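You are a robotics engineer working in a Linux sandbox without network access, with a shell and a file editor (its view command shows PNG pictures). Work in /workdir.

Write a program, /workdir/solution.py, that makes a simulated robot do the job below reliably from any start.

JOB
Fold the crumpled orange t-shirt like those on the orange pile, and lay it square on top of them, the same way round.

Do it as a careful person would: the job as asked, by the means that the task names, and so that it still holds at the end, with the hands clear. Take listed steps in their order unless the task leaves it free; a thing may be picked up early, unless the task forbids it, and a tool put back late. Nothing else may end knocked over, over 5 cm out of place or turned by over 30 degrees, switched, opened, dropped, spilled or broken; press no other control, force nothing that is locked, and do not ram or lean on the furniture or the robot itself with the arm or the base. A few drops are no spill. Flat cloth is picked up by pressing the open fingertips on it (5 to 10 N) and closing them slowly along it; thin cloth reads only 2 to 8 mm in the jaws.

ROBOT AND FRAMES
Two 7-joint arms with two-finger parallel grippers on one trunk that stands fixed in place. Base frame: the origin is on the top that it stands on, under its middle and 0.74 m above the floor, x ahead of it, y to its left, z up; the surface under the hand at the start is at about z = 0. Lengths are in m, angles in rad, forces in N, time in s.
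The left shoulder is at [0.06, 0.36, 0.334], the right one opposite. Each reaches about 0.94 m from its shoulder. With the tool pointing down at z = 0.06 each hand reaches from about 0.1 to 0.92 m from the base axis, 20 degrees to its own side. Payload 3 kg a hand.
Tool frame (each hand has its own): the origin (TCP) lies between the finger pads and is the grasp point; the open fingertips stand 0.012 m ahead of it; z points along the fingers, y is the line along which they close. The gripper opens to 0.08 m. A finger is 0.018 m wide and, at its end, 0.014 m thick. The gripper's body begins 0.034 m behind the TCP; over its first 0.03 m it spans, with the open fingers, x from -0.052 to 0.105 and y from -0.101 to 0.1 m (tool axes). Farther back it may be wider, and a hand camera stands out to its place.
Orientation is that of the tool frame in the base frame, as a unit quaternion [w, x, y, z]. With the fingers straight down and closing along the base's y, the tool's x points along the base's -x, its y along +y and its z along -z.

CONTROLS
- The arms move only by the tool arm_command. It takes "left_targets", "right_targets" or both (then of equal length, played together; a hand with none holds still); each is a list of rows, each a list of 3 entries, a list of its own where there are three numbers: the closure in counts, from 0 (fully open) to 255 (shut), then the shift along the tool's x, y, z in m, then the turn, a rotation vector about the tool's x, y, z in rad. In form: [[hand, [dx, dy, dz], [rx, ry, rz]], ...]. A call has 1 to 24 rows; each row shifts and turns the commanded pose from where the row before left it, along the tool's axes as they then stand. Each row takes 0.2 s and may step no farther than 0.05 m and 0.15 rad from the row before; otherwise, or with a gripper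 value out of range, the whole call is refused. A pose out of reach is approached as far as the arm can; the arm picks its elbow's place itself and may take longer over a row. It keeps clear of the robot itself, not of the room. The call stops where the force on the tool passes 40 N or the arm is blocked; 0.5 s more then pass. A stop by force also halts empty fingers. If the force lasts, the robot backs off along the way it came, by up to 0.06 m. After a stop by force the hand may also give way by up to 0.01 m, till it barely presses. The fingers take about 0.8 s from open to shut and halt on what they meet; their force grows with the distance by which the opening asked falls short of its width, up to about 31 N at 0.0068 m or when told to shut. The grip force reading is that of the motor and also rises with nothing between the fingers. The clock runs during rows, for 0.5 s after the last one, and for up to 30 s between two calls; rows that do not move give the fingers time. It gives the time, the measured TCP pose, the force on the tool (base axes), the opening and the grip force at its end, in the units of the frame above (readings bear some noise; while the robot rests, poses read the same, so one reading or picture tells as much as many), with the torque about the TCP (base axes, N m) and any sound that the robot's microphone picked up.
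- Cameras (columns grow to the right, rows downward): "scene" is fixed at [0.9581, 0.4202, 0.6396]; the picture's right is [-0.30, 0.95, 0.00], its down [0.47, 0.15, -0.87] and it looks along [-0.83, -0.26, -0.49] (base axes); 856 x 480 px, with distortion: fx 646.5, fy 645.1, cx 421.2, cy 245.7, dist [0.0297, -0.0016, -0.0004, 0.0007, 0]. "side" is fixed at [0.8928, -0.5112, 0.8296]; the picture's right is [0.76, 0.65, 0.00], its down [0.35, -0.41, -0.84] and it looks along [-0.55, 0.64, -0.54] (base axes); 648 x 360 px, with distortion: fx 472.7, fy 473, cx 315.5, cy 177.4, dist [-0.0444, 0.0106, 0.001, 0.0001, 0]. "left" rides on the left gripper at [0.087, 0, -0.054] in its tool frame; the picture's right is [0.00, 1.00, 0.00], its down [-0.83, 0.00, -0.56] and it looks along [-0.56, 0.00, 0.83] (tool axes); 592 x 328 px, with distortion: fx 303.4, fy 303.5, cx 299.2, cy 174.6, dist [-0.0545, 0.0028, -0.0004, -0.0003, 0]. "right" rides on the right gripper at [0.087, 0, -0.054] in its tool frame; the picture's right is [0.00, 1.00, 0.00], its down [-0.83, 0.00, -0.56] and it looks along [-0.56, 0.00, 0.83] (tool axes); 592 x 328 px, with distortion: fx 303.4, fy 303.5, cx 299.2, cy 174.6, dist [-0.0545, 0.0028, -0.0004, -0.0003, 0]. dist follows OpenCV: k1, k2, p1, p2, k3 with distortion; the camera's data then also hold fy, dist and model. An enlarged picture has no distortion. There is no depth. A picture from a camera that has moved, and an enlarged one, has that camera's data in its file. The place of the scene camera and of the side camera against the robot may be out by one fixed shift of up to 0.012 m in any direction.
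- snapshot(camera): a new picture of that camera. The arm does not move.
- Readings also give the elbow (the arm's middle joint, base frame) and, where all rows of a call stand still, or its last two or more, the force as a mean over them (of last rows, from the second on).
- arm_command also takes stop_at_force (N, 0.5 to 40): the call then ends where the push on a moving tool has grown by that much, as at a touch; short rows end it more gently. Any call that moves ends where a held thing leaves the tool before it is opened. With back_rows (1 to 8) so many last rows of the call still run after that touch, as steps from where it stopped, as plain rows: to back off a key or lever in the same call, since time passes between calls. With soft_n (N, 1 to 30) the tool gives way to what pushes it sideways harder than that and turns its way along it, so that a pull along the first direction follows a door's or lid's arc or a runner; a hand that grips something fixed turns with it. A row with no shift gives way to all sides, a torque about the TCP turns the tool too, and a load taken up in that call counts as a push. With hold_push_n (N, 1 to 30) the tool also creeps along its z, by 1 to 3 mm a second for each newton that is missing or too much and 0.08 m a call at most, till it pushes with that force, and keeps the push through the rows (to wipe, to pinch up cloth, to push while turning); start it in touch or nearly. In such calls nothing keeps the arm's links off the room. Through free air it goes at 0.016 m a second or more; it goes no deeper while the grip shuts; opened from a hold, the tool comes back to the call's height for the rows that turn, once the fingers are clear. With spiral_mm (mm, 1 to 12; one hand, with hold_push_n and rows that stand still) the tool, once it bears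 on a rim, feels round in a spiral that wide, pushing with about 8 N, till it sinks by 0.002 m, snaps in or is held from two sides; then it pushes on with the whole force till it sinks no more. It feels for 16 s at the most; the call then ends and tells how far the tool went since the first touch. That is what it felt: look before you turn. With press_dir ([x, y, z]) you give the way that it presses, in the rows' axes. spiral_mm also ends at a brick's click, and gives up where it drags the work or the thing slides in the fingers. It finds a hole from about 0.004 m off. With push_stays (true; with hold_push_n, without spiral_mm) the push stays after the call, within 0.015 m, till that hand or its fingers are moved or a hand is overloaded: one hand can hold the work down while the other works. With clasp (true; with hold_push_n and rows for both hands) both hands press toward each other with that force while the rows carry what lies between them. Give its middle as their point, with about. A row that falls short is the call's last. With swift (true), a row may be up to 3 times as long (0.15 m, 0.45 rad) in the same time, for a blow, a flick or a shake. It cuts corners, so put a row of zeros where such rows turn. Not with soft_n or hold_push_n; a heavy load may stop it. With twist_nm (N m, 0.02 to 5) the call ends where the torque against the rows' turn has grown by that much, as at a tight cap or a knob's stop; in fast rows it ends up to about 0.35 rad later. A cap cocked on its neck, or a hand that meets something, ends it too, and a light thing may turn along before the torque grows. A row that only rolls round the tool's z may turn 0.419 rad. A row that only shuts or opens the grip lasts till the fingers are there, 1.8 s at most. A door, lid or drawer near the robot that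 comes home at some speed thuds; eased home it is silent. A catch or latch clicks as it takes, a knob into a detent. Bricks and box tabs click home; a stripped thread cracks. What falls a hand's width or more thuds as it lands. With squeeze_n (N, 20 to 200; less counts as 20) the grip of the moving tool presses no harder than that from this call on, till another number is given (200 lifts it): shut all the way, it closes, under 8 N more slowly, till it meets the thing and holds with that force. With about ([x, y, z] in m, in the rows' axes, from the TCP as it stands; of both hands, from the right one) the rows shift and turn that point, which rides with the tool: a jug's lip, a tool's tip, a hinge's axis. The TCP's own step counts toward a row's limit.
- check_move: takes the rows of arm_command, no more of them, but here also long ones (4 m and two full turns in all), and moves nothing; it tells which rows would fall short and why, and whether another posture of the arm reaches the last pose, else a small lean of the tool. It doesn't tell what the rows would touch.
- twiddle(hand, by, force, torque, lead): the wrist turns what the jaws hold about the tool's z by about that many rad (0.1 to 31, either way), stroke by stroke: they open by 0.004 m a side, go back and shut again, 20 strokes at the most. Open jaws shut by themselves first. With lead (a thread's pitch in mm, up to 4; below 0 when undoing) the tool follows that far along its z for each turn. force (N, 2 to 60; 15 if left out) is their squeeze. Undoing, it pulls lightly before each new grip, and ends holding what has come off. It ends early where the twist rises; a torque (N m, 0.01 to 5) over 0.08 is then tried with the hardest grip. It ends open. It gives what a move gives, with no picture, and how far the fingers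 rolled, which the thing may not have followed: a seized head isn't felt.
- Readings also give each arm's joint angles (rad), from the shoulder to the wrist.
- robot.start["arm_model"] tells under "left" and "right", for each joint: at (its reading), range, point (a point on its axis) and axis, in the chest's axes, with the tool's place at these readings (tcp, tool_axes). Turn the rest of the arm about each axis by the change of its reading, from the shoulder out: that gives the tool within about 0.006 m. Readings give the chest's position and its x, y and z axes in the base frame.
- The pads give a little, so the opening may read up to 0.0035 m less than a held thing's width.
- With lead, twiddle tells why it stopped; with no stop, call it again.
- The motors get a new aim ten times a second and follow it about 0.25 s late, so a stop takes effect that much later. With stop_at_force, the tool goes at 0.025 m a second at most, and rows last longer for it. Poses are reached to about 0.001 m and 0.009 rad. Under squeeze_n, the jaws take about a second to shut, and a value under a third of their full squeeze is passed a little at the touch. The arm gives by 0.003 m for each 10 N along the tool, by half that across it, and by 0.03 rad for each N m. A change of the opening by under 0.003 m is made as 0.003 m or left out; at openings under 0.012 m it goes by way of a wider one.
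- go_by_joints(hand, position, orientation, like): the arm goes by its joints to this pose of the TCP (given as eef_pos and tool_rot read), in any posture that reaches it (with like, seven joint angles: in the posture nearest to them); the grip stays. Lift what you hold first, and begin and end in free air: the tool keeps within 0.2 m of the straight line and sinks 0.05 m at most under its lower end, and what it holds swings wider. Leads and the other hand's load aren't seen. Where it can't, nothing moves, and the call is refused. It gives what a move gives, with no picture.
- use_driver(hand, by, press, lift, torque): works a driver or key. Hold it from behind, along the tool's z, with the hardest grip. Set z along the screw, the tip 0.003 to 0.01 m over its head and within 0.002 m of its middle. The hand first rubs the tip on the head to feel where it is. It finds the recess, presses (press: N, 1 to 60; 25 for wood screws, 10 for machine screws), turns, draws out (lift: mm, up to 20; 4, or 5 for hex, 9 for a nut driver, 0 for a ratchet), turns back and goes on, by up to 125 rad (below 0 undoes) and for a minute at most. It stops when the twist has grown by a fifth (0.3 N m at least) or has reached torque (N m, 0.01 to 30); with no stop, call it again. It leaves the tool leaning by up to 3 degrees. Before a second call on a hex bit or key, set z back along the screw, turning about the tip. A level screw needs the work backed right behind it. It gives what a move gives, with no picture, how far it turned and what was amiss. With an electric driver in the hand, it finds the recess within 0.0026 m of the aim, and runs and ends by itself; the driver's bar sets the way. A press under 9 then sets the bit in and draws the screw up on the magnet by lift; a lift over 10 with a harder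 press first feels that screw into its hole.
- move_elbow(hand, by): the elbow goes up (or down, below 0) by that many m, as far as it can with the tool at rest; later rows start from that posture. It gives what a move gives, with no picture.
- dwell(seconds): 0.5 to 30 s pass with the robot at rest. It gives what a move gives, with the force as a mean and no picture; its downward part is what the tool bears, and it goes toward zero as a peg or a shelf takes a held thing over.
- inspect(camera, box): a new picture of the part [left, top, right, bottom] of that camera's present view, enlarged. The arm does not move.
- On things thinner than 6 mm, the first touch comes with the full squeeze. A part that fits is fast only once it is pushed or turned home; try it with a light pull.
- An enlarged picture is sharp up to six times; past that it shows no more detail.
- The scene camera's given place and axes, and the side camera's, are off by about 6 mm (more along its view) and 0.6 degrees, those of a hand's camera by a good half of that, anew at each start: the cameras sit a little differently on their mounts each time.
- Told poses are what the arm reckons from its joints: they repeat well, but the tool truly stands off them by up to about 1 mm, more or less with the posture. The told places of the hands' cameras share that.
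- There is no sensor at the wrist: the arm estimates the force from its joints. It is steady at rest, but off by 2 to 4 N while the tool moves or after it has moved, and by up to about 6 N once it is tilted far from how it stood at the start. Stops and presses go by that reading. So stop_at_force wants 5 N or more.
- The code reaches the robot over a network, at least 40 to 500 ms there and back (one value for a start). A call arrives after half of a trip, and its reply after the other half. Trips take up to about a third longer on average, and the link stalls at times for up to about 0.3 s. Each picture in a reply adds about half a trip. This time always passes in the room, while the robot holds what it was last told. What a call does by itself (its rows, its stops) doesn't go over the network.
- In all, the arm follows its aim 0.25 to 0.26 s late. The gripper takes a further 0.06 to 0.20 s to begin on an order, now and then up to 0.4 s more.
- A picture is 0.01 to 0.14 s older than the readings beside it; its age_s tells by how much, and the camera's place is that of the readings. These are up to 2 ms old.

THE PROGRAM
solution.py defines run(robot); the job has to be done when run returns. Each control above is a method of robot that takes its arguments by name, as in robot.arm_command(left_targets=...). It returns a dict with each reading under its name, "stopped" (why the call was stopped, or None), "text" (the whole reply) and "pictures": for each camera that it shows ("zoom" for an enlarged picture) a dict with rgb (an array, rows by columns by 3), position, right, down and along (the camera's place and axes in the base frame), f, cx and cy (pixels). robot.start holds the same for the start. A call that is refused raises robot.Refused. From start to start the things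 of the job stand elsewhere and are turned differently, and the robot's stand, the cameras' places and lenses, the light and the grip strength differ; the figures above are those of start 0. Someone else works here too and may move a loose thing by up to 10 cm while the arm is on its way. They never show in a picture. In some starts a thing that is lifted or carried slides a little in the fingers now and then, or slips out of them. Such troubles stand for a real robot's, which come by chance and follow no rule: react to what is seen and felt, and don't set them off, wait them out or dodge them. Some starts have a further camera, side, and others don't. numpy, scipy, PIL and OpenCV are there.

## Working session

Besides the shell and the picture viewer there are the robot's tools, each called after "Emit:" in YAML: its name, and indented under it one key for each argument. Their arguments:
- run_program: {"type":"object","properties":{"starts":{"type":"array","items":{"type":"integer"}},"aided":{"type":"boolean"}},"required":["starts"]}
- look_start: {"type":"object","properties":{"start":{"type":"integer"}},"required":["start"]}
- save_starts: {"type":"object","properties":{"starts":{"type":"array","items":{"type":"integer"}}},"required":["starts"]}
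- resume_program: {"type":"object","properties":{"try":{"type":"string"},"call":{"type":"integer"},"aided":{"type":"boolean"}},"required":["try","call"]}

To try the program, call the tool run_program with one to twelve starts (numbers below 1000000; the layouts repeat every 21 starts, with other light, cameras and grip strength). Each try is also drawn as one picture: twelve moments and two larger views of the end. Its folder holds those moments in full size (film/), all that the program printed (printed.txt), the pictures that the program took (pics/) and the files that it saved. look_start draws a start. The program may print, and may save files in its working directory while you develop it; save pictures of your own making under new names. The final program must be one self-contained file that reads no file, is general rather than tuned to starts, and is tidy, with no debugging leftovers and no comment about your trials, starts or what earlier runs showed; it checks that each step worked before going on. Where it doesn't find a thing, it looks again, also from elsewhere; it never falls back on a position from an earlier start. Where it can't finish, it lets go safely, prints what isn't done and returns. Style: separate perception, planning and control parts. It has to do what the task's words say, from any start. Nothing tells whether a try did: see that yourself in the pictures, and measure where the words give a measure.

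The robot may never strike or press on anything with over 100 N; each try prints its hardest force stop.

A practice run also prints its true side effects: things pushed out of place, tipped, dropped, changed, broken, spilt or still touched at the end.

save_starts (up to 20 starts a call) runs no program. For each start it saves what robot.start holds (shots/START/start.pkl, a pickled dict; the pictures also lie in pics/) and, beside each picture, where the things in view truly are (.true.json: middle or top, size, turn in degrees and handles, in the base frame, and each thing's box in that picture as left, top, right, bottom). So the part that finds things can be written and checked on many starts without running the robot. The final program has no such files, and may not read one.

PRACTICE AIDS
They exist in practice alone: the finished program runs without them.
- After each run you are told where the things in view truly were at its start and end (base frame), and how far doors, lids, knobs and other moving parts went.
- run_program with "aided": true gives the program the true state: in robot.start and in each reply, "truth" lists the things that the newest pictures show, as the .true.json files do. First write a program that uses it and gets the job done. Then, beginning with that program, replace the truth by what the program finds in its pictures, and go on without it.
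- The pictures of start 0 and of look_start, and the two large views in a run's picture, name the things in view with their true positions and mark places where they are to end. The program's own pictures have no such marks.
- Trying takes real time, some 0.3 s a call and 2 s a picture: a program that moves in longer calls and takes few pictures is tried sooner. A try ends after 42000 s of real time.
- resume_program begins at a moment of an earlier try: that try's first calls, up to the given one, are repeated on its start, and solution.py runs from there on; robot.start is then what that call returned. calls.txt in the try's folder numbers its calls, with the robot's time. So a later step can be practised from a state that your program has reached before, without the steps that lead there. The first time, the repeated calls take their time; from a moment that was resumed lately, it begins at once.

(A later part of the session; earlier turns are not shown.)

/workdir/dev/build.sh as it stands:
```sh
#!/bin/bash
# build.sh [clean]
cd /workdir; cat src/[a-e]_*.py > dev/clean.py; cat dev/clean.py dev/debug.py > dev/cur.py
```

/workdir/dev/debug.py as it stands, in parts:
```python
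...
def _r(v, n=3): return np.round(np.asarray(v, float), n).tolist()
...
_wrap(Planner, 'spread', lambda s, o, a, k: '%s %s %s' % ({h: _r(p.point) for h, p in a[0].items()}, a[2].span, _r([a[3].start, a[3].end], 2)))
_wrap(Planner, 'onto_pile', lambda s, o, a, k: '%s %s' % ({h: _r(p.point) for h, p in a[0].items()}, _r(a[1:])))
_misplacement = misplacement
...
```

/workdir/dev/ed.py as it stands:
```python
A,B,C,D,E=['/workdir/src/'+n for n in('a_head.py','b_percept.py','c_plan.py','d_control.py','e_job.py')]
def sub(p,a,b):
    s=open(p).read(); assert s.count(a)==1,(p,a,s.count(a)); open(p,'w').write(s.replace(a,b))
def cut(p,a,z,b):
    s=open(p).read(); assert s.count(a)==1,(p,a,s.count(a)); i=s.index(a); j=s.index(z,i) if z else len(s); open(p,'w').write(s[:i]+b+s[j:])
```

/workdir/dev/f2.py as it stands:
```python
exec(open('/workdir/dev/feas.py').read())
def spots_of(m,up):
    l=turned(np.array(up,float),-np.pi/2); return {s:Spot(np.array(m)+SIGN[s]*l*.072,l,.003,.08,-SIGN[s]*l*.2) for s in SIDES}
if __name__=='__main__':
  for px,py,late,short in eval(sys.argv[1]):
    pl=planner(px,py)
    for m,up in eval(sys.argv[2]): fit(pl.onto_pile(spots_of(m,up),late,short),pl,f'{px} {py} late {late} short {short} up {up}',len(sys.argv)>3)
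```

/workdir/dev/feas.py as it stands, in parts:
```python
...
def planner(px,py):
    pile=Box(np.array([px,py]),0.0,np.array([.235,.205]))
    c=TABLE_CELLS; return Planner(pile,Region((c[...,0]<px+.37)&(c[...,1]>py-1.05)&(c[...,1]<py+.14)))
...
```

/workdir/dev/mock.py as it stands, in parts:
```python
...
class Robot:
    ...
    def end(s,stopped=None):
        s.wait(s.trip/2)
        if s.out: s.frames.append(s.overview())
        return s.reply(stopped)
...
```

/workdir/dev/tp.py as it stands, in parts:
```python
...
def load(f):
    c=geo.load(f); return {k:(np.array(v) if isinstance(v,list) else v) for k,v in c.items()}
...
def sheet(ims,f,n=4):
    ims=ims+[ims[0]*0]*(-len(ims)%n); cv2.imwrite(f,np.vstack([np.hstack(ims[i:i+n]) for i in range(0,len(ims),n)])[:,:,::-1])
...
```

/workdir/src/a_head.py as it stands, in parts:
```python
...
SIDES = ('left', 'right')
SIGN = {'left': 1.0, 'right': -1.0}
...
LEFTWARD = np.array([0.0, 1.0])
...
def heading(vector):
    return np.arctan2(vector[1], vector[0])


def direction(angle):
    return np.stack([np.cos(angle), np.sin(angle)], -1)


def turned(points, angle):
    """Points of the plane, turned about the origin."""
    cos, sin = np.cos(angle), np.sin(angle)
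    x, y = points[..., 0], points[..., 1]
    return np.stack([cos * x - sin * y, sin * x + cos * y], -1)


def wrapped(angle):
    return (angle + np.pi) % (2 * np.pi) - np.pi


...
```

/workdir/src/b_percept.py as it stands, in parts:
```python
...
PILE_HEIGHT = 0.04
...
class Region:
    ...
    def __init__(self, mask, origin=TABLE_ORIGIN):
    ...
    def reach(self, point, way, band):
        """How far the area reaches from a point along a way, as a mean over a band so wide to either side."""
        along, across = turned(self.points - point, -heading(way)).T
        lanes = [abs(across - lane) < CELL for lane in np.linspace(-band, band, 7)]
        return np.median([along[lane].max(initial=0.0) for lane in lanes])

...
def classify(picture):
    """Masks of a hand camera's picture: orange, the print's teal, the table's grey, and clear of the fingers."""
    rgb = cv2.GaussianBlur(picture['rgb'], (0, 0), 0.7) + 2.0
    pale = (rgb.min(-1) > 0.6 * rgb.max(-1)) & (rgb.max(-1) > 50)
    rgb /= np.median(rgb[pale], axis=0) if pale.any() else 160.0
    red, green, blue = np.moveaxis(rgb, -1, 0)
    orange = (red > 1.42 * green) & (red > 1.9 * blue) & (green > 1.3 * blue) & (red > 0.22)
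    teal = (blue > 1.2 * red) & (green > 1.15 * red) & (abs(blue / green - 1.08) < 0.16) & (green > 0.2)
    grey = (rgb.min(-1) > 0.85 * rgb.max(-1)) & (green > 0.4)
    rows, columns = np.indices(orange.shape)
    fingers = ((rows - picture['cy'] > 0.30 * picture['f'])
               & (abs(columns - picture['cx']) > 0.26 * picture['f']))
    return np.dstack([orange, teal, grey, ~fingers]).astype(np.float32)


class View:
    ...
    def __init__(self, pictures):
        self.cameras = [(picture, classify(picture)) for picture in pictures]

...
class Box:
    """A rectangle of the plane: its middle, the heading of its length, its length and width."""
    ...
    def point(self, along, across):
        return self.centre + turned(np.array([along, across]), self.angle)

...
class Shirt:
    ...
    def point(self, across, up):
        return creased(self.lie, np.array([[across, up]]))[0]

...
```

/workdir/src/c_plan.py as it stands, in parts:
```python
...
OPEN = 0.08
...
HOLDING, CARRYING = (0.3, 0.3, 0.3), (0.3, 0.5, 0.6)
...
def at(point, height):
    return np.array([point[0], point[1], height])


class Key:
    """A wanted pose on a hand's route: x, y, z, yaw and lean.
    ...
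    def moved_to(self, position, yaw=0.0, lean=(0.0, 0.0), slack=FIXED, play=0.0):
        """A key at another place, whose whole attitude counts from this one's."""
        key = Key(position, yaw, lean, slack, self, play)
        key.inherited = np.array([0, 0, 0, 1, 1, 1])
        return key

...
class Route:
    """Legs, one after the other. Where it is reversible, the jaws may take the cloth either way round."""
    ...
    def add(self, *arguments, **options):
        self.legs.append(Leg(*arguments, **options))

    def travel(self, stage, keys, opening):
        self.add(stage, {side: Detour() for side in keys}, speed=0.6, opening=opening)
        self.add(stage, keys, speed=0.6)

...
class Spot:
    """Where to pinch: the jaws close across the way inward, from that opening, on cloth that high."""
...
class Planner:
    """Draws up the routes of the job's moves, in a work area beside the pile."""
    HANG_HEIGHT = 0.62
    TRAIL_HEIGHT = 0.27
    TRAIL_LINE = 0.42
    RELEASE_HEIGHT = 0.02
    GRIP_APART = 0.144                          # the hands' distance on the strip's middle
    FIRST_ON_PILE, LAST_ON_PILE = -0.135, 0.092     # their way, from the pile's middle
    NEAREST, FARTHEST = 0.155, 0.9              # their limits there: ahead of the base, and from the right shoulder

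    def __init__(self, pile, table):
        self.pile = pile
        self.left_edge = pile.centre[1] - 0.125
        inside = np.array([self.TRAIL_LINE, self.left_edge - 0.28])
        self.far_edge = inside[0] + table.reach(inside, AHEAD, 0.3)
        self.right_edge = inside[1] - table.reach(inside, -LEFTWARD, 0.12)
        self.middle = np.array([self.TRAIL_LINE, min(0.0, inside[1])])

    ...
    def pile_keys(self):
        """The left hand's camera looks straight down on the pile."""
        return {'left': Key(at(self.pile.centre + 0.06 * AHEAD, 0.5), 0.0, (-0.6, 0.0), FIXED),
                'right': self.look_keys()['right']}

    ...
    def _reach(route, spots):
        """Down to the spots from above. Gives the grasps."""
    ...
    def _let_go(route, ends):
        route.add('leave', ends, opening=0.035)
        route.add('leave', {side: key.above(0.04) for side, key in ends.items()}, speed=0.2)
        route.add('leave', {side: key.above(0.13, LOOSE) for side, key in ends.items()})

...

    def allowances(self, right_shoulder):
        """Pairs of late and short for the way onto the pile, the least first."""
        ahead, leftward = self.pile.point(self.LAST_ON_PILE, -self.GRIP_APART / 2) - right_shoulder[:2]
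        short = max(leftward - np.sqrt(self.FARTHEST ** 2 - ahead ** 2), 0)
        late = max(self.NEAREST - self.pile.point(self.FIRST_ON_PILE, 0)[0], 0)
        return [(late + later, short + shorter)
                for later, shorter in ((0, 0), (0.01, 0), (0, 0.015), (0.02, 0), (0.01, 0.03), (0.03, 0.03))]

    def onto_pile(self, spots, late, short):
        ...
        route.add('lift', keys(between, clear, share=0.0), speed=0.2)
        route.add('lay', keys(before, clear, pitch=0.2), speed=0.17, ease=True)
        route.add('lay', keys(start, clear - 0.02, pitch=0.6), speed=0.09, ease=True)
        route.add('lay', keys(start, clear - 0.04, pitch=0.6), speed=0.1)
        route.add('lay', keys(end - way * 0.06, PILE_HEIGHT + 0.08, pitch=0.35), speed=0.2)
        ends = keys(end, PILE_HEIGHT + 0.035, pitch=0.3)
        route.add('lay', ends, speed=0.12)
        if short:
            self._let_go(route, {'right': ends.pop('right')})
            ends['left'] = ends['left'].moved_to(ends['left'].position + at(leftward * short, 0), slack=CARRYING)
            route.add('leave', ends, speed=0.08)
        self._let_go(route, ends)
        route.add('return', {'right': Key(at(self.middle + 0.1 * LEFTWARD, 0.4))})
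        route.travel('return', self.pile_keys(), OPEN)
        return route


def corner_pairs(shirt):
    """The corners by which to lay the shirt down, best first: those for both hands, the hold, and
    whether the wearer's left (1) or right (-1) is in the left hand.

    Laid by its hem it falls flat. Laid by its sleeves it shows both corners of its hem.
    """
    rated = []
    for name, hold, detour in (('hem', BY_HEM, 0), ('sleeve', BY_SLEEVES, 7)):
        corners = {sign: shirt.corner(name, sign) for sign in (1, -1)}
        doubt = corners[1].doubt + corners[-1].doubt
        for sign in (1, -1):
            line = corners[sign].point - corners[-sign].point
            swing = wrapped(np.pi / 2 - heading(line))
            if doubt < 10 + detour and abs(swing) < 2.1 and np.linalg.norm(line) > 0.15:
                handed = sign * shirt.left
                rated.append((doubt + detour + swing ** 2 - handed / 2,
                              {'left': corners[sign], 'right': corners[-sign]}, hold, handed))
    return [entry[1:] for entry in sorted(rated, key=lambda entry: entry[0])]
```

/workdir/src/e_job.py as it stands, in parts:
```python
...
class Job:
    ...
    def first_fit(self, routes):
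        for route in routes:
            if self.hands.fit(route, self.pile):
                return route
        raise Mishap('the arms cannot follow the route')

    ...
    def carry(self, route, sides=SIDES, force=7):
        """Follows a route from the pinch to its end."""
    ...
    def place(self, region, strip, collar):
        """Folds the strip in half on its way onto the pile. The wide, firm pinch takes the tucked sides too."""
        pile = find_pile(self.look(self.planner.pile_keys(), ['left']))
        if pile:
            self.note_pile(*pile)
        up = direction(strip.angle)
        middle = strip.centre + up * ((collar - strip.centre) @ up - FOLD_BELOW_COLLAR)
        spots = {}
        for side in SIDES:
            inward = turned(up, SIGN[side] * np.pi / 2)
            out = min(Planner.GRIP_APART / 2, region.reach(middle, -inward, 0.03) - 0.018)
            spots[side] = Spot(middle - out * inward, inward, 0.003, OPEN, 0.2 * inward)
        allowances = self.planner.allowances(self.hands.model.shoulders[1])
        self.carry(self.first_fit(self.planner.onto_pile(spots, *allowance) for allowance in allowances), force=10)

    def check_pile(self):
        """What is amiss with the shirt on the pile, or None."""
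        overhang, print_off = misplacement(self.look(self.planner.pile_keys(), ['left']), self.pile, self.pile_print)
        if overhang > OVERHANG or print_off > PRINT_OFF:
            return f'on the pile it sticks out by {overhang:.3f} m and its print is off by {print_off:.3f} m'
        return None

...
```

View /workdir/pics/o.png

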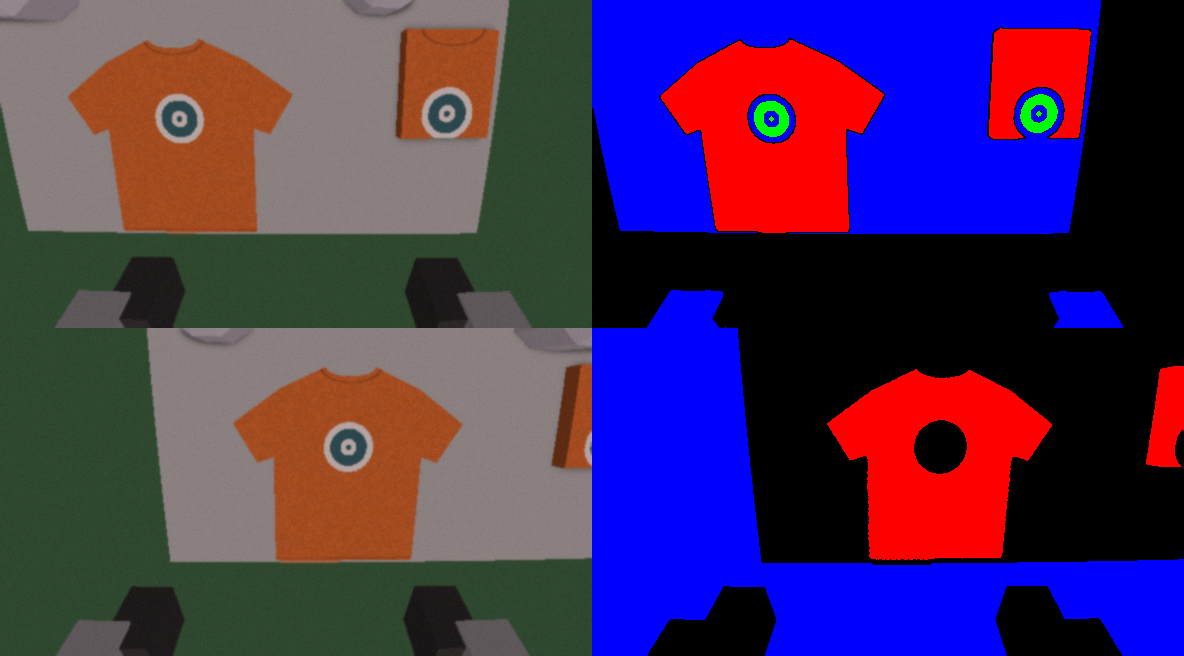

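Emit:
save_starts:
  starts: [100,101,102,103,104,105,106,107,108,109,110,111,112,113,114,115,116,117,118,119]

```text
shots/100: start.pkl, pics/000_scene.true.json, pics/000_right.true.json, pics/000_left.true.json, pics/000_side.true.json
shots/101: start.pkl, pics/000_scene.true.json, pics/000_right.true.json, pics/000_left.true.json, pics/000_side.true.json
shots/102: start.pkl, pics/000_scene.true.json, pics/000_right.true.json, pics/000_left.true.json, pics/000_side.true.json
shots/103: start.pkl, pics/000_scene.true.json, pics/000_right.true.json, pics/000_left.true.json, pics/000_side.true.json
shots/104: start.pkl, pics/000_scene.true.json, pics/000_right.true.json, pics/000_left.true.json, pics/000_side.true.json
shots/105: start.pkl, pics/000_scene.true.json, pics/000_right.true.json, pics/000_left.true.json, pics/000_side.true.json
shots/106: start.pkl, pics/000_scene.true.json, pics/000_right.true.json, pics/000_left.true.json, pics/000_side.true.json
shots/107: start.pkl, pics/000_scene.true.json, pics/000_right.true.json, pics/000_left.true.json, pics/000_side.true.json
shots/108: start.pkl, pics/000_scene.true.json, pics/000_right.true.json, pics/000_left.true.json, pics/000_side.true.json
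shots/109: start.pkl, pics/000_scene.true.json, pics/000_right.true.json, pics/000_left.true.json, pics/000_side.true.json
shots/110: start.pkl, pics/000_scene.true.json, pics/000_right.true.json, pics/000_left.true.json, pics/000_side.true.json
shots/111: start.pkl, pics/000_scene.true.json, pics/000_right.true.json, pics/000_left.true.json, pics/000_side.true.json
shots/112: start.pkl, pics/000_scene.true.json, pics/000_right.true.json, pics/000_left.true.json, pics/000_side.true.json
shots/113: start.pkl, pics/000_scene.true.json, pics/000_right.true.json, pics/000_left.true.json, pics/000_side.true.json
shots/114: start.pkl, pics/000_scene.true.json, pics/000_right.true.json, pics/000_left.true.json, pics/000_side.true.json
shots/115: start.pkl, pics/000_scene.true.json, pics/000_right.true.json, pics/000_left.true.json, pics/000_side.true.json
shots/116: start.pkl, pics/000_scene.true.json, pics/000_right.true.json, pics/000_left.true.json, pics/000_side.true.json
shots/117: start.pkl, pics/000_scene.true.json, pics/000_right.true.json, pics/000_left.true.json, pics/000_side.true.json
shots/118: start.pkl, pics/000_scene.true.json, pics/000_right.true.json, pics/000_left.true.json, pics/000_side.true.json
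shots/119: start.pkl, pics/000_scene.true.json, pics/000_right.true.json, pics/000_left.true.json, pics/000_side.true.json
```

```bash
cd /workdir; PYTHONPATH=dev python3 - <<'E'
from ed import *
sub(B,"""    pale = (rgb.min(-1) > 0.6 * rgb.max(-1)) & (rgb.max(-1) > 50)
    rgb /= np.median(rgb[pale], axis=0) if pale.any() else 160.0
""","""    paleness = rgb.min(-1) * (rgb.min(-1) > 0.6 * rgb.max(-1))
    rgb /= np.median(rgb[paleness >= 0.7 * np.quantile(paleness, 0.9)], axis=0)
""")
sub(C,"""            self._let_go(route, {'right': ends.pop('right')})
            ends['left'] = ends['left'].moved_to(ends['left'].position + at(leftward * short, 0), slack=CARRYING)
""","""            self._let_go(route, {'right': ends['right']})
            ends = {'left': ends['left'].moved_to(ends['left'].position + at(leftward * short, 0), slack=CARRYING)}
""")
E
ls shots | tr '\n' ' '
```

```text
0 1 10 100 101 102 103 104 105 106 107 108 109 11 110 111 112 113 114 115 116 117 118 119 12 13 14 15 16 17 18 19 2 20 21 22 23 3 4 5 6 7 8 9 
```

```bash
cd /workdir; cat > dev/t4.py <<'E'
import sys,pickle; sys.path.insert(0,'/workdir/dev')
from tp import *
rows=[]
for d in sorted(glob.glob('shots/*')):
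    st=pickle.load(open(d+'/start.pkl','rb'))
    for k in SIDES:
        c=st['pictures'][k]; raw=cv2.GaussianBlur(c['rgb'],(0,0),.7)+2.0
        pal=raw.min(-1)*(raw.min(-1)>.6*raw.max(-1)); W=np.median(raw[pal>=.7*np.quantile(pal,.9)],axis=0); n=raw/W
        loose=ndimage.binary_erosion((n[...,0]>1.8*n[...,2])&(n[...,0]>1.1*n[...,1])&(n[...,1]>1.2*n[...,2])&(n[...,0]>.3),iterations=3); m=classify(c)
        if loose.sum()<1500: continue
        o=n[loose]; rows.append((np.quantile(o[:,0]/o[:,1],.03),np.quantile(o[:,1]/o[:,2],.03),m[...,0][loose].mean(),(raw[loose][:,0]>250).mean(),W.round().tolist(),d,k,m[...,1].sum(),c['rgb'],m))
rows.sort(key=lambda r:r[0])
for r in rows[:6]+rows[-2:]: print(np.round(r[:4],2),r[4:8])
print('darkest',sorted((sum(r[4]),r[4],r[5],r[6]) for r in rows)[:3],len(rows))
ims=[]
for r in rows[:4]+sorted(rows,key=lambda r:sum(r[4]))[:2]: ims+=[cv2.resize(x,None,fx=.66,fy=.66) for x in (r[8],(r[9][...,:3]*255).astype(np.uint8))]
sheet(ims,'pics/o.png',4)
E
python3 dev/t4.py
```

```text
[1.16 2.35 0.01 0.  ] ([162.0, 169.0, 170.0], 'shots/21', 'right', np.float32(29038.0))
[1.18 1.8  0.65 0.  ] ([178.0, 182.0, 179.0], 'shots/105', 'left', np.float32(17828.0))
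[1.19 1.8  0.76 0.  ] ([146.0, 144.0, 138.0], 'shots/14', 'left', np.float32(17900.0))
[1.19 1.79 0.71 0.  ] ([179.0, 178.0, 175.0], 'shots/110', 'left', np.float32(15981.0))
[1.19 1.82 0.88 0.  ] ([170.0, 174.0, 165.0], 'shots/114', 'left', np.float32(18678.0))
[1.19 1.58 0.64 0.  ] ([173.0, 179.0, 171.0], 'shots/1', 'left', np.float32(18399.0))
[1.67 1.72 0.98 0.  ] ([181.0, 175.0, 172.0], 'shots/118', 'left', np.float32(14020.0))
[1.69 1.58 0.99 0.  ] ([184.0, 180.0, 171.0], 'shots/2', 'left', np.float32(10930.0))
darkest [(423.0, [144.0, 143.0, 136.0], 'shots/7', 'left'), (423.0, [146.0, 145.0, 132.0], 'shots/0', 'left'), (428.0, [146.0, 144.0, 138.0], 'shots/14', 'left')] 26
```

View /workdir/pics/o.png

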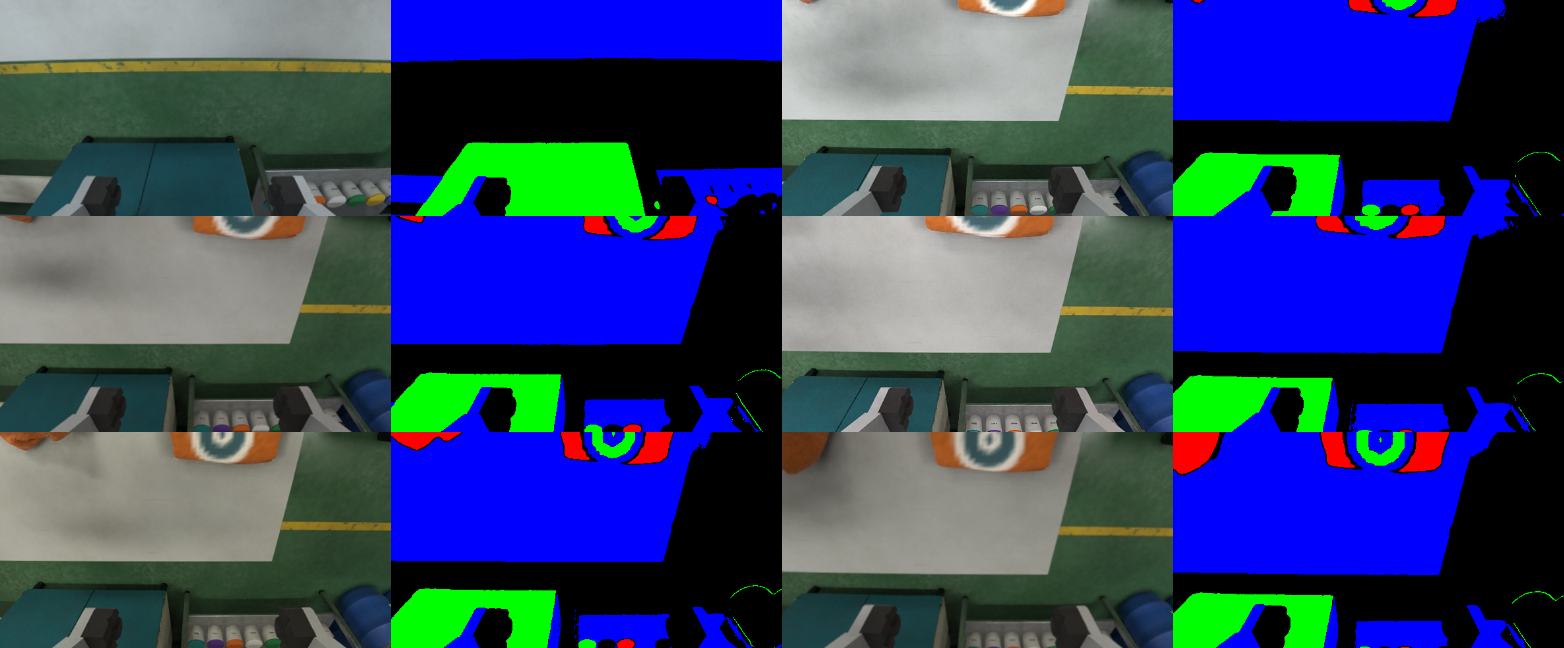

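```bash
cd /workdir; sed -i 's/-SIGN\[s\]\*l\*.2) for s in SIDES}/-SIGN[s]*l*.2) for s in SIDES}/; s/Spot(np.array(m)+SIGN\[s\]\*l\*.072,l,/Spot(np.array(m)+SIGN[s]*l*.072,-SIGN[s]*l,/' dev/f2.py; dev/build.sh; timeout 500 python3 dev/runlocal.py 2 20 11 0 -o /workdir/local/flat -k "dict(bendk=.006,layers=1,h=.014,flat=(.40,-.03,1.5708,True))" | cut -c1-200; for s in 2 20 11 0; do echo == $s; sed -n '/>> place/,$p' local/flat/$s/log.txt | grep -v -E "^        |_send" | cut -c1-200 | head -16; done
```

```text
20 sim 67s busy 34s real 35s {'ok': False, 'edges': [21, -4, 8, 28], 'neck': [-86, 14], 'top': 0.0, 'zmax': 0.083} warn 0 | stopped early 
2 sim 70s busy 42s real 39s {'ok': False, 'edges': [44, -92, 47, -38], 'neck': [-60, -86], 'top': 0.0, 'zmax': 0.074} warn 2 | stopped early 
11 sim 71s busy 38s real 33s {'ok': True, 'edges': [14, -11, 11, 10], 'neck': [-106, 13], 'top': 0.0, 'zmax': 0.091} warn 0 | The shirt lies folded on its pile. 
0 sim 78s busy 39s real 37s {'ok': False, 'edges': [19, -15, 10, 22], 'neck': [-101, 31], 'top': 0.0, 'zmax': 0.095} warn 0 | stopped early 
== 2
>> place t=38.6
   fit ok cost 0.0 worst [0.0, 0.0, 0.0, 0.0, 0.0, 0.0, 0.0, 0.0] at leg 0.5 cpu 0.1
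   pile [0.367, 0.583] 0.8 [0.233, 0.201] print [0.428, 0.586]
   onto_pile {'left': [0.414, 0.052], 'right': [0.412, -0.092]} [0.0, 0.067] cpu 0.0
   fit ok cost 6.9 worst [0.0, 1.3, 0.0, 0.0, 0.0, 0.0, 0.0, 0.0] at leg 18.2 cpu 0.6
   TOP edges out (near, right, far, left) [-0.003, 0.081, 0.042, -0.003] print [0.038, -0.037] 0.003912
   check on the pile it sticks out by 0.074 m and its print is off by 0.038 m
zoom failed 'scene'
zoom failed 'side'
== 20
>> place t=37.9
   fit ok cost 0.0 worst [0.0, 0.0, 0.0, 0.0, 0.0, 0.0, 0.0, 0.0] at leg 0.5 cpu 0.1
   pile [0.27, 0.527] -0.0 [0.232, 0.202] print [0.332, 0.529]
   onto_pile {'left': [0.419, 0.027], 'right': [0.412, -0.117]} [0.02, 0.0] cpu 0.0
   fit NONE cost 79.5 worst [0.0, 0.0, 6.7, 0.0, 0.4, 0.0, 0.0, 1.1] at leg 9.0 cpu 0.5
   onto_pile {'left': [0.419, 0.027], 'right': [0.412, -0.117]} [0.03, 0.0] cpu 0.0
   fit NONE cost 51.2 worst [0.0, 0.0, 4.6, 0.0, 0.0, 0.0, 0.0, 2.3] at leg 9.0 cpu 0.2
   onto_pile {'left': [0.419, 0.027], 'right': [0.412, -0.117]} [0.02, 0.015] cpu 0.0
   fit NONE cost 133.4 worst [0.0, 0.0, 7.7, 0.0, 0.0, 0.0, 0.0, 2.3] at leg 8.0 cpu 0.2
   onto_pile {'left': [0.419, 0.027], 'right': [0.412, -0.117]} [0.04, 0.0] cpu 0.0
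   fit ok cost 4.2 worst [0.0, 0.0, 1.6, 0.0, 0.0, 0.0, 0.0, 0.1] at leg 9.0 cpu 0.8
   TOP edges out (near, right, far, left) [-0.004, 0.01, 0.01, 0.028] print [-0.006, 0.013] 0.0035359999999999996
   check on the pile it sticks out by 0.024 m and its print is off by 0.013 m
zoom failed 'scene'
zoom failed 'side'
== 11
>> place t=40.5
   fit ok cost 0.0 worst [0.0, 0.0, 0.0, 0.0, 0.0, 0.0, 0.0, 0.0] at leg 1.0 cpu 0.1
   pile [0.323, 0.329] 1.1 [0.235, 0.202] print [0.385, 0.331]
   onto_pile {'left': [0.413, 0.032], 'right': [0.413, -0.112]} [0.0, 0.0] cpu 0.0
   fit ok cost 0.9 worst [0.0, 0.2, 0.3, 0.1, 0.0, 0.0, 0.0, 0.3] at leg 8.0 cpu 0.7
   TOP edges out (near, right, far, left) [-0.005, 0.01, 0.02, 0.013] print [0.0, 0.012] 0.004523999999999999
   check None
zoom failed 'scene'
zoom failed 'side'
== 0
>> place t=43.4
   fit ok cost 0.0 worst [0.0, 0.0, 0.0, 0.0, 0.0, 0.0, 0.0, 0.0] at leg 0.5 cpu 0.1
   pile [0.323, 0.529] 1.2 [0.233, 0.2] print [0.385, 0.53]
   onto_pile {'left': [0.409, 0.031], 'right': [0.41, -0.113]} [0.0, 0.0] cpu 0.0
   fit ok cost 3.2 worst [0.0, 0.8, 0.0, 0.0, 0.0, 0.0, 0.0, 0.1] at leg 14.2 cpu 0.9
   TOP edges out (near, right, far, left) [-0.004, 0.02, 0.017, 0.028] print [0.006, 0.028] 0.004471999999999999
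   check on the pile it sticks out by 0.025 m and its print is off by 0.028 m
zoom failed 'scene'
zoom failed 'side'
```

```bash
cd /workdir; PYTHONPATH=dev python3 - <<'E'
from ed import *
cut(C,"    GRIP_APART = 0.144","    def __init__(self, pile, table)",'''    GRIP_OUT = 0.072                # from the strip's middle to each hand
    FIRST_ON_PILE, LAST_ON_PILE = -0.135, 0.092     # the hands' way, from the pile's middle
    NEAREST, FARTHEST = 0.165, 0.905    # their limits there: ahead of the base, and from the right shoulder

''')
cut(C,"    def allowances(self","def corner_pairs",'''    def lane(self, askew):
        """The pile's top, turned clockwise about its collar end."""
        pivot = self.pile.point(-self.pile.size[0] / 2, 0)
        return Box(pivot + turned(self.pile.centre - pivot, -askew), self.pile.angle - askew, self.pile.size)

    def least_askew(self, right_shoulder, grip_out):
        """How far the way onto the pile has to be turned for the right hand to reach its end."""
        turns = np.arange(0, 0.4, 0.01)
        ends = np.array([self.lane(askew).point(self.LAST_ON_PILE, -grip_out) for askew in turns])
        return turns[np.maximum(np.linalg.norm(ends - right_shoulder[:2], axis=1), self.FARTHEST).argmin()]

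    def onto_pile(self, spots, middle, late, askew):
        """Both hands lift the strip by its middle, so that it hangs double, and lay it on the pile from its collar end.

        Where the arms are crowded, the ends touch down so much too late. Where the right arm can't reach,
        the shirt comes down so much askew, and the left hand draws it square.
        """
        route = Route(reversible=False)
        grasps = self._reach(route, spots)
        lane, line = self.lane(askew), spots['left'].point - spots['right'].point
        turn = wrapped(lane.angle + np.pi / 2 - heading(line))

        def keys(point, z, turn=turn, pitch=0.0):
            return {side: Key(at(point + 1.03 * turned(spot.point - middle, turn), z), turn,
                              turned(np.array(spot.lean), turn) - direction(lane.angle) * pitch, CARRYING, grasps[side])
                    for side, spot in spots.items()}

        start = lane.point(self.FIRST_ON_PILE, 0)
        start = lane.point(self.FIRST_ON_PILE + max(self.NEAREST - start[0], 0) + late, 0)
        before, clear = np.array([max(start[0] + 0.05, 0.32), start[1] - 0.03]), PILE_HEIGHT + 0.285
        route.add('lift', keys(middle, 0.13, turn=0.0), speed=0.15)
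        route.add('lift', keys(middle, clear, turn=0.0), speed=0.2)
        route.add('lay', keys(before, clear, pitch=0.2), speed=0.17, ease=True)
        route.add('lay', keys(start, clear - 0.02, pitch=0.6), speed=0.09, ease=True)
        route.add('lay', keys(start, clear - 0.04, pitch=0.6), speed=0.1)
        route.add('lay', keys(lane.point(self.LAST_ON_PILE - 0.06, 0), PILE_HEIGHT + 0.08, pitch=0.35), speed=0.2)
        ends = keys(lane.point(self.LAST_ON_PILE, 0), PILE_HEIGHT + 0.035 + 0.06 * askew, pitch=0.3)
        route.add('lay', ends, speed=0.12)
        if askew:
            self._let_go(route, {'right': ends['right']})
            ends = {'left': keys(self.pile.point(self.LAST_ON_PILE, 0), PILE_HEIGHT + 0.035, turn + askew, 0.3)['left']}
            route.add('leave', ends, speed=0.08)
        self._let_go(route, ends)
        route.add('return', {'right': Key(at(self.middle + 0.1 * LEFTWARD, 0.4))})
        route.travel('return', self.pile_keys(), OPEN)
        return route


''')
cut(E,"        spots = {}\n        for side in SIDES:\n            inward","    def check_pile",'''        shoulder = self.hands.model.shoulders[1]
        far = self.planner.least_askew(shoulder, Planner.GRIP_OUT) > 0
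        spots = {}
        for side in SIDES:
            inward, stretched = turned(up, SIGN[side] * np.pi / 2), far and side == 'right'
            out = min(Planner.GRIP_OUT + 0.012 * stretched, region.reach(middle, -inward, 0.03) - 0.014)
            spots[side] = Spot(middle - out * inward, inward, 0.003, OPEN, (0.4 if stretched else 0.2) * inward)
        askew = self.planner.least_askew(shoulder, 1.03 * np.linalg.norm(spots['right'].point - middle))
        self.carry(self.first_fit(self.planner.onto_pile(spots, middle, late, askew + more) for late, more in
                                  ((0, 0), (0.01, 0), (0, 0.03), (0.02, 0), (0.01, 0.06), (0.035, 0), (0.03, 0.12))), force=10)

''')
sub('/workdir/dev/debug.py',"_r(a[1:])))","_r(a[2:])))")
E
dev/build.sh; timeout 500 python3 dev/runlocal.py 2 20 13 0 -o /workdir/local/flat -k "dict(bendk=.006,layers=1,h=.014,flat=(.40,-.03,1.5708,True))" | cut -c1-200; for s in 2 20 13 0; do echo == $s; cat local/flat/$s/warn.txt; sed -n '/>> place/,$p' local/flat/$s/log.txt | grep -v -E "^        |_send" | cut -c1-200 | head -12; done
```

```text
20 sim 66s busy 34s real 34s {'ok': False, 'edges': [21, -4, 8, 28], 'neck': [-86, 14], 'top': 0.0, 'zmax': 0.083} warn 0 | stopped early 
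2 sim 71s busy 42s real 39s {'ok': False, 'edges': [31, -94, 25, -23], 'neck': [-83, -66], 'top': 0.0, 'zmax': 0.093} warn 0 | stopped early 
13 sim 69s busy 41s real 37s {'ok': False, 'edges': [11, -50, 20, 26], 'neck': [-110, -7], 'top': 0.0, 'zmax': 0.091} warn 0 | stopped early 
0 sim 78s busy 39s real 34s {'ok': False, 'edges': [19, -15, 10, 22], 'neck': [-101, 31], 'top': 0.0, 'zmax': 0.095} warn 0 | stopped early 
== 2
>> place t=38.7
   fit ok cost 0.0 worst [0.0, 0.0, 0.0, 0.0, 0.0, 0.0, 0.0, 0.0] at leg 0.5 cpu 0.1
   pile [0.367, 0.583] 0.8 [0.233, 0.201] print [0.428, 0.586]
   onto_pile {'left': [0.414, 0.052], 'right': [0.412, -0.104]} [0.0, 0.19] cpu 0.0
   fit ok cost 3.9 worst [0.8, 1.2, 0.0, 0.0, 0.0, 0.0, 0.0, 0.2] at leg 18.2 cpu 1.0
   TOP edges out (near, right, far, left) [-0.003, 0.079, 0.027, -0.003] print [0.021, -0.039] 0.0038399999999999997
   check on the pile it sticks out by 0.075 m and its print is off by 0.040 m
zoom failed 'scene'
zoom failed 'side'
== 20
>> place t=37.4
   fit ok cost 0.0 worst [0.0, 0.0, 0.0, 0.0, 0.0, 0.0, 0.0, 0.0] at leg 0.5 cpu 0.1
   pile [0.27, 0.527] -0.0 [0.232, 0.202] print [0.332, 0.529]
   onto_pile {'left': [0.419, 0.027], 'right': [0.412, -0.117]} [0.0, 0.0] cpu 0.0
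   fit NONE cost 51.2 worst [0.0, 0.0, 4.6, 0.0, 0.0, 0.0, 0.0, 2.3] at leg 9.0 cpu 0.3
   onto_pile {'left': [0.419, 0.027], 'right': [0.412, -0.117]} [0.01, 0.0] cpu 0.0
   fit ok cost 4.2 worst [0.0, 0.0, 1.6, 0.0, 0.0, 0.0, 0.0, 0.1] at leg 9.0 cpu 1.1
   TOP edges out (near, right, far, left) [-0.004, 0.01, 0.01, 0.028] print [-0.006, 0.013] 0.0035359999999999996
   check on the pile it sticks out by 0.024 m and its print is off by 0.013 m
zoom failed 'scene'
zoom failed 'side'
== 13
>> place t=39.1
   fit ok cost 0.0 worst [0.0, 0.0, 0.0, 0.0, 0.0, 0.0, 0.0, 0.0] at leg 0.5 cpu 0.1
   pile [0.373, 0.582] 0.6 [0.235, 0.201] print [0.434, 0.583]
   onto_pile {'left': [0.414, 0.035], 'right': [0.414, -0.121]} [0.0, 0.19] cpu 0.0
   fit ok cost 17.5 worst [0.0, 2.3, 0.0, 0.0, 0.0, 0.0, 0.0, 2.2] at leg 18.2 cpu 0.3
   TOP edges out (near, right, far, left) [-0.003, 0.045, 0.024, 0.02] print [0.0, -0.012] 0.004236
   check on the pile it sticks out by 0.039 m and its print is off by 0.012 m
zoom failed 'scene'
zoom failed 'side'
== 0
>> place t=43.2
   fit ok cost 0.0 worst [0.0, 0.0, 0.0, 0.0, 0.0, 0.0, 0.0, 0.0] at leg 0.5 cpu 0.1
   pile [0.323, 0.529] 1.2 [0.233, 0.2] print [0.385, 0.53]
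   onto_pile {'left': [0.409, 0.031], 'right': [0.41, -0.113]} [0.0, 0.0] cpu 0.0
   fit ok cost 3.2 worst [0.0, 0.8, 0.0, 0.0, 0.0, 0.0, 0.0, 0.1] at leg 14.2 cpu 1.0
   TOP edges out (near, right, far, left) [-0.004, 0.02, 0.017, 0.028] print [0.006, 0.028] 0.004471999999999999
   check on the pile it sticks out by 0.025 m and its print is off by 0.028 m
zoom failed 'scene'
zoom failed 'side'
```

```bash
cd /workdir; ls; ls dev; wc -l dev/src/*.py; ls runs | tail -30
```

```text
dev
local
pics
runs
shots
solution.py
src
start0
build.sh
clean.py
cloth.py
cur.py
debug.py
e1.py
e2.py
e3.py
e4.py
ed.py
f1.py
f2.py
feas.py
geo.py
h2.py
heaps
jit.py
k1.py
k10.py
k11.py
k2.py
k3.py
k4.py
k5.py
k6.py
k7.py
k8.py
k9.py
kin.py
lay2.py
lib0.py
looks.pkl
mock.py
mockstrip.py
mont.py
ov.py
pilecheck.py
pk.py
probe8.py
runlocal.py
sheet.py
solution_009.py
solution_015.py
src_015
src_old
study.py
t.py
t2.py
t3.py
t4.py
tops.py
tp.py
x.py
x1.py
x2.py
x3.py
xm.py
xm2.py
006_start20
006_start7
006_start8
007_start1
007_start11
007_start12
007_start3
007_start4
007_start9
008_start0
008_start1
008_start2
008_start20
009_start0
009_start1
009_start11
009_start12
009_start3
009_start4
010_start3
011_start12
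012_start3
013_start3
014_start3
015_start1
015_start11
015_start2
015_start20
015_start3
015_start4wc: 'dev/src/*.py': No such file or directory
```

```bash
cd /workdir; cat dev/src/e_job.py
```

```text
cat: dev/src/e_job.py: No such file or directory
```

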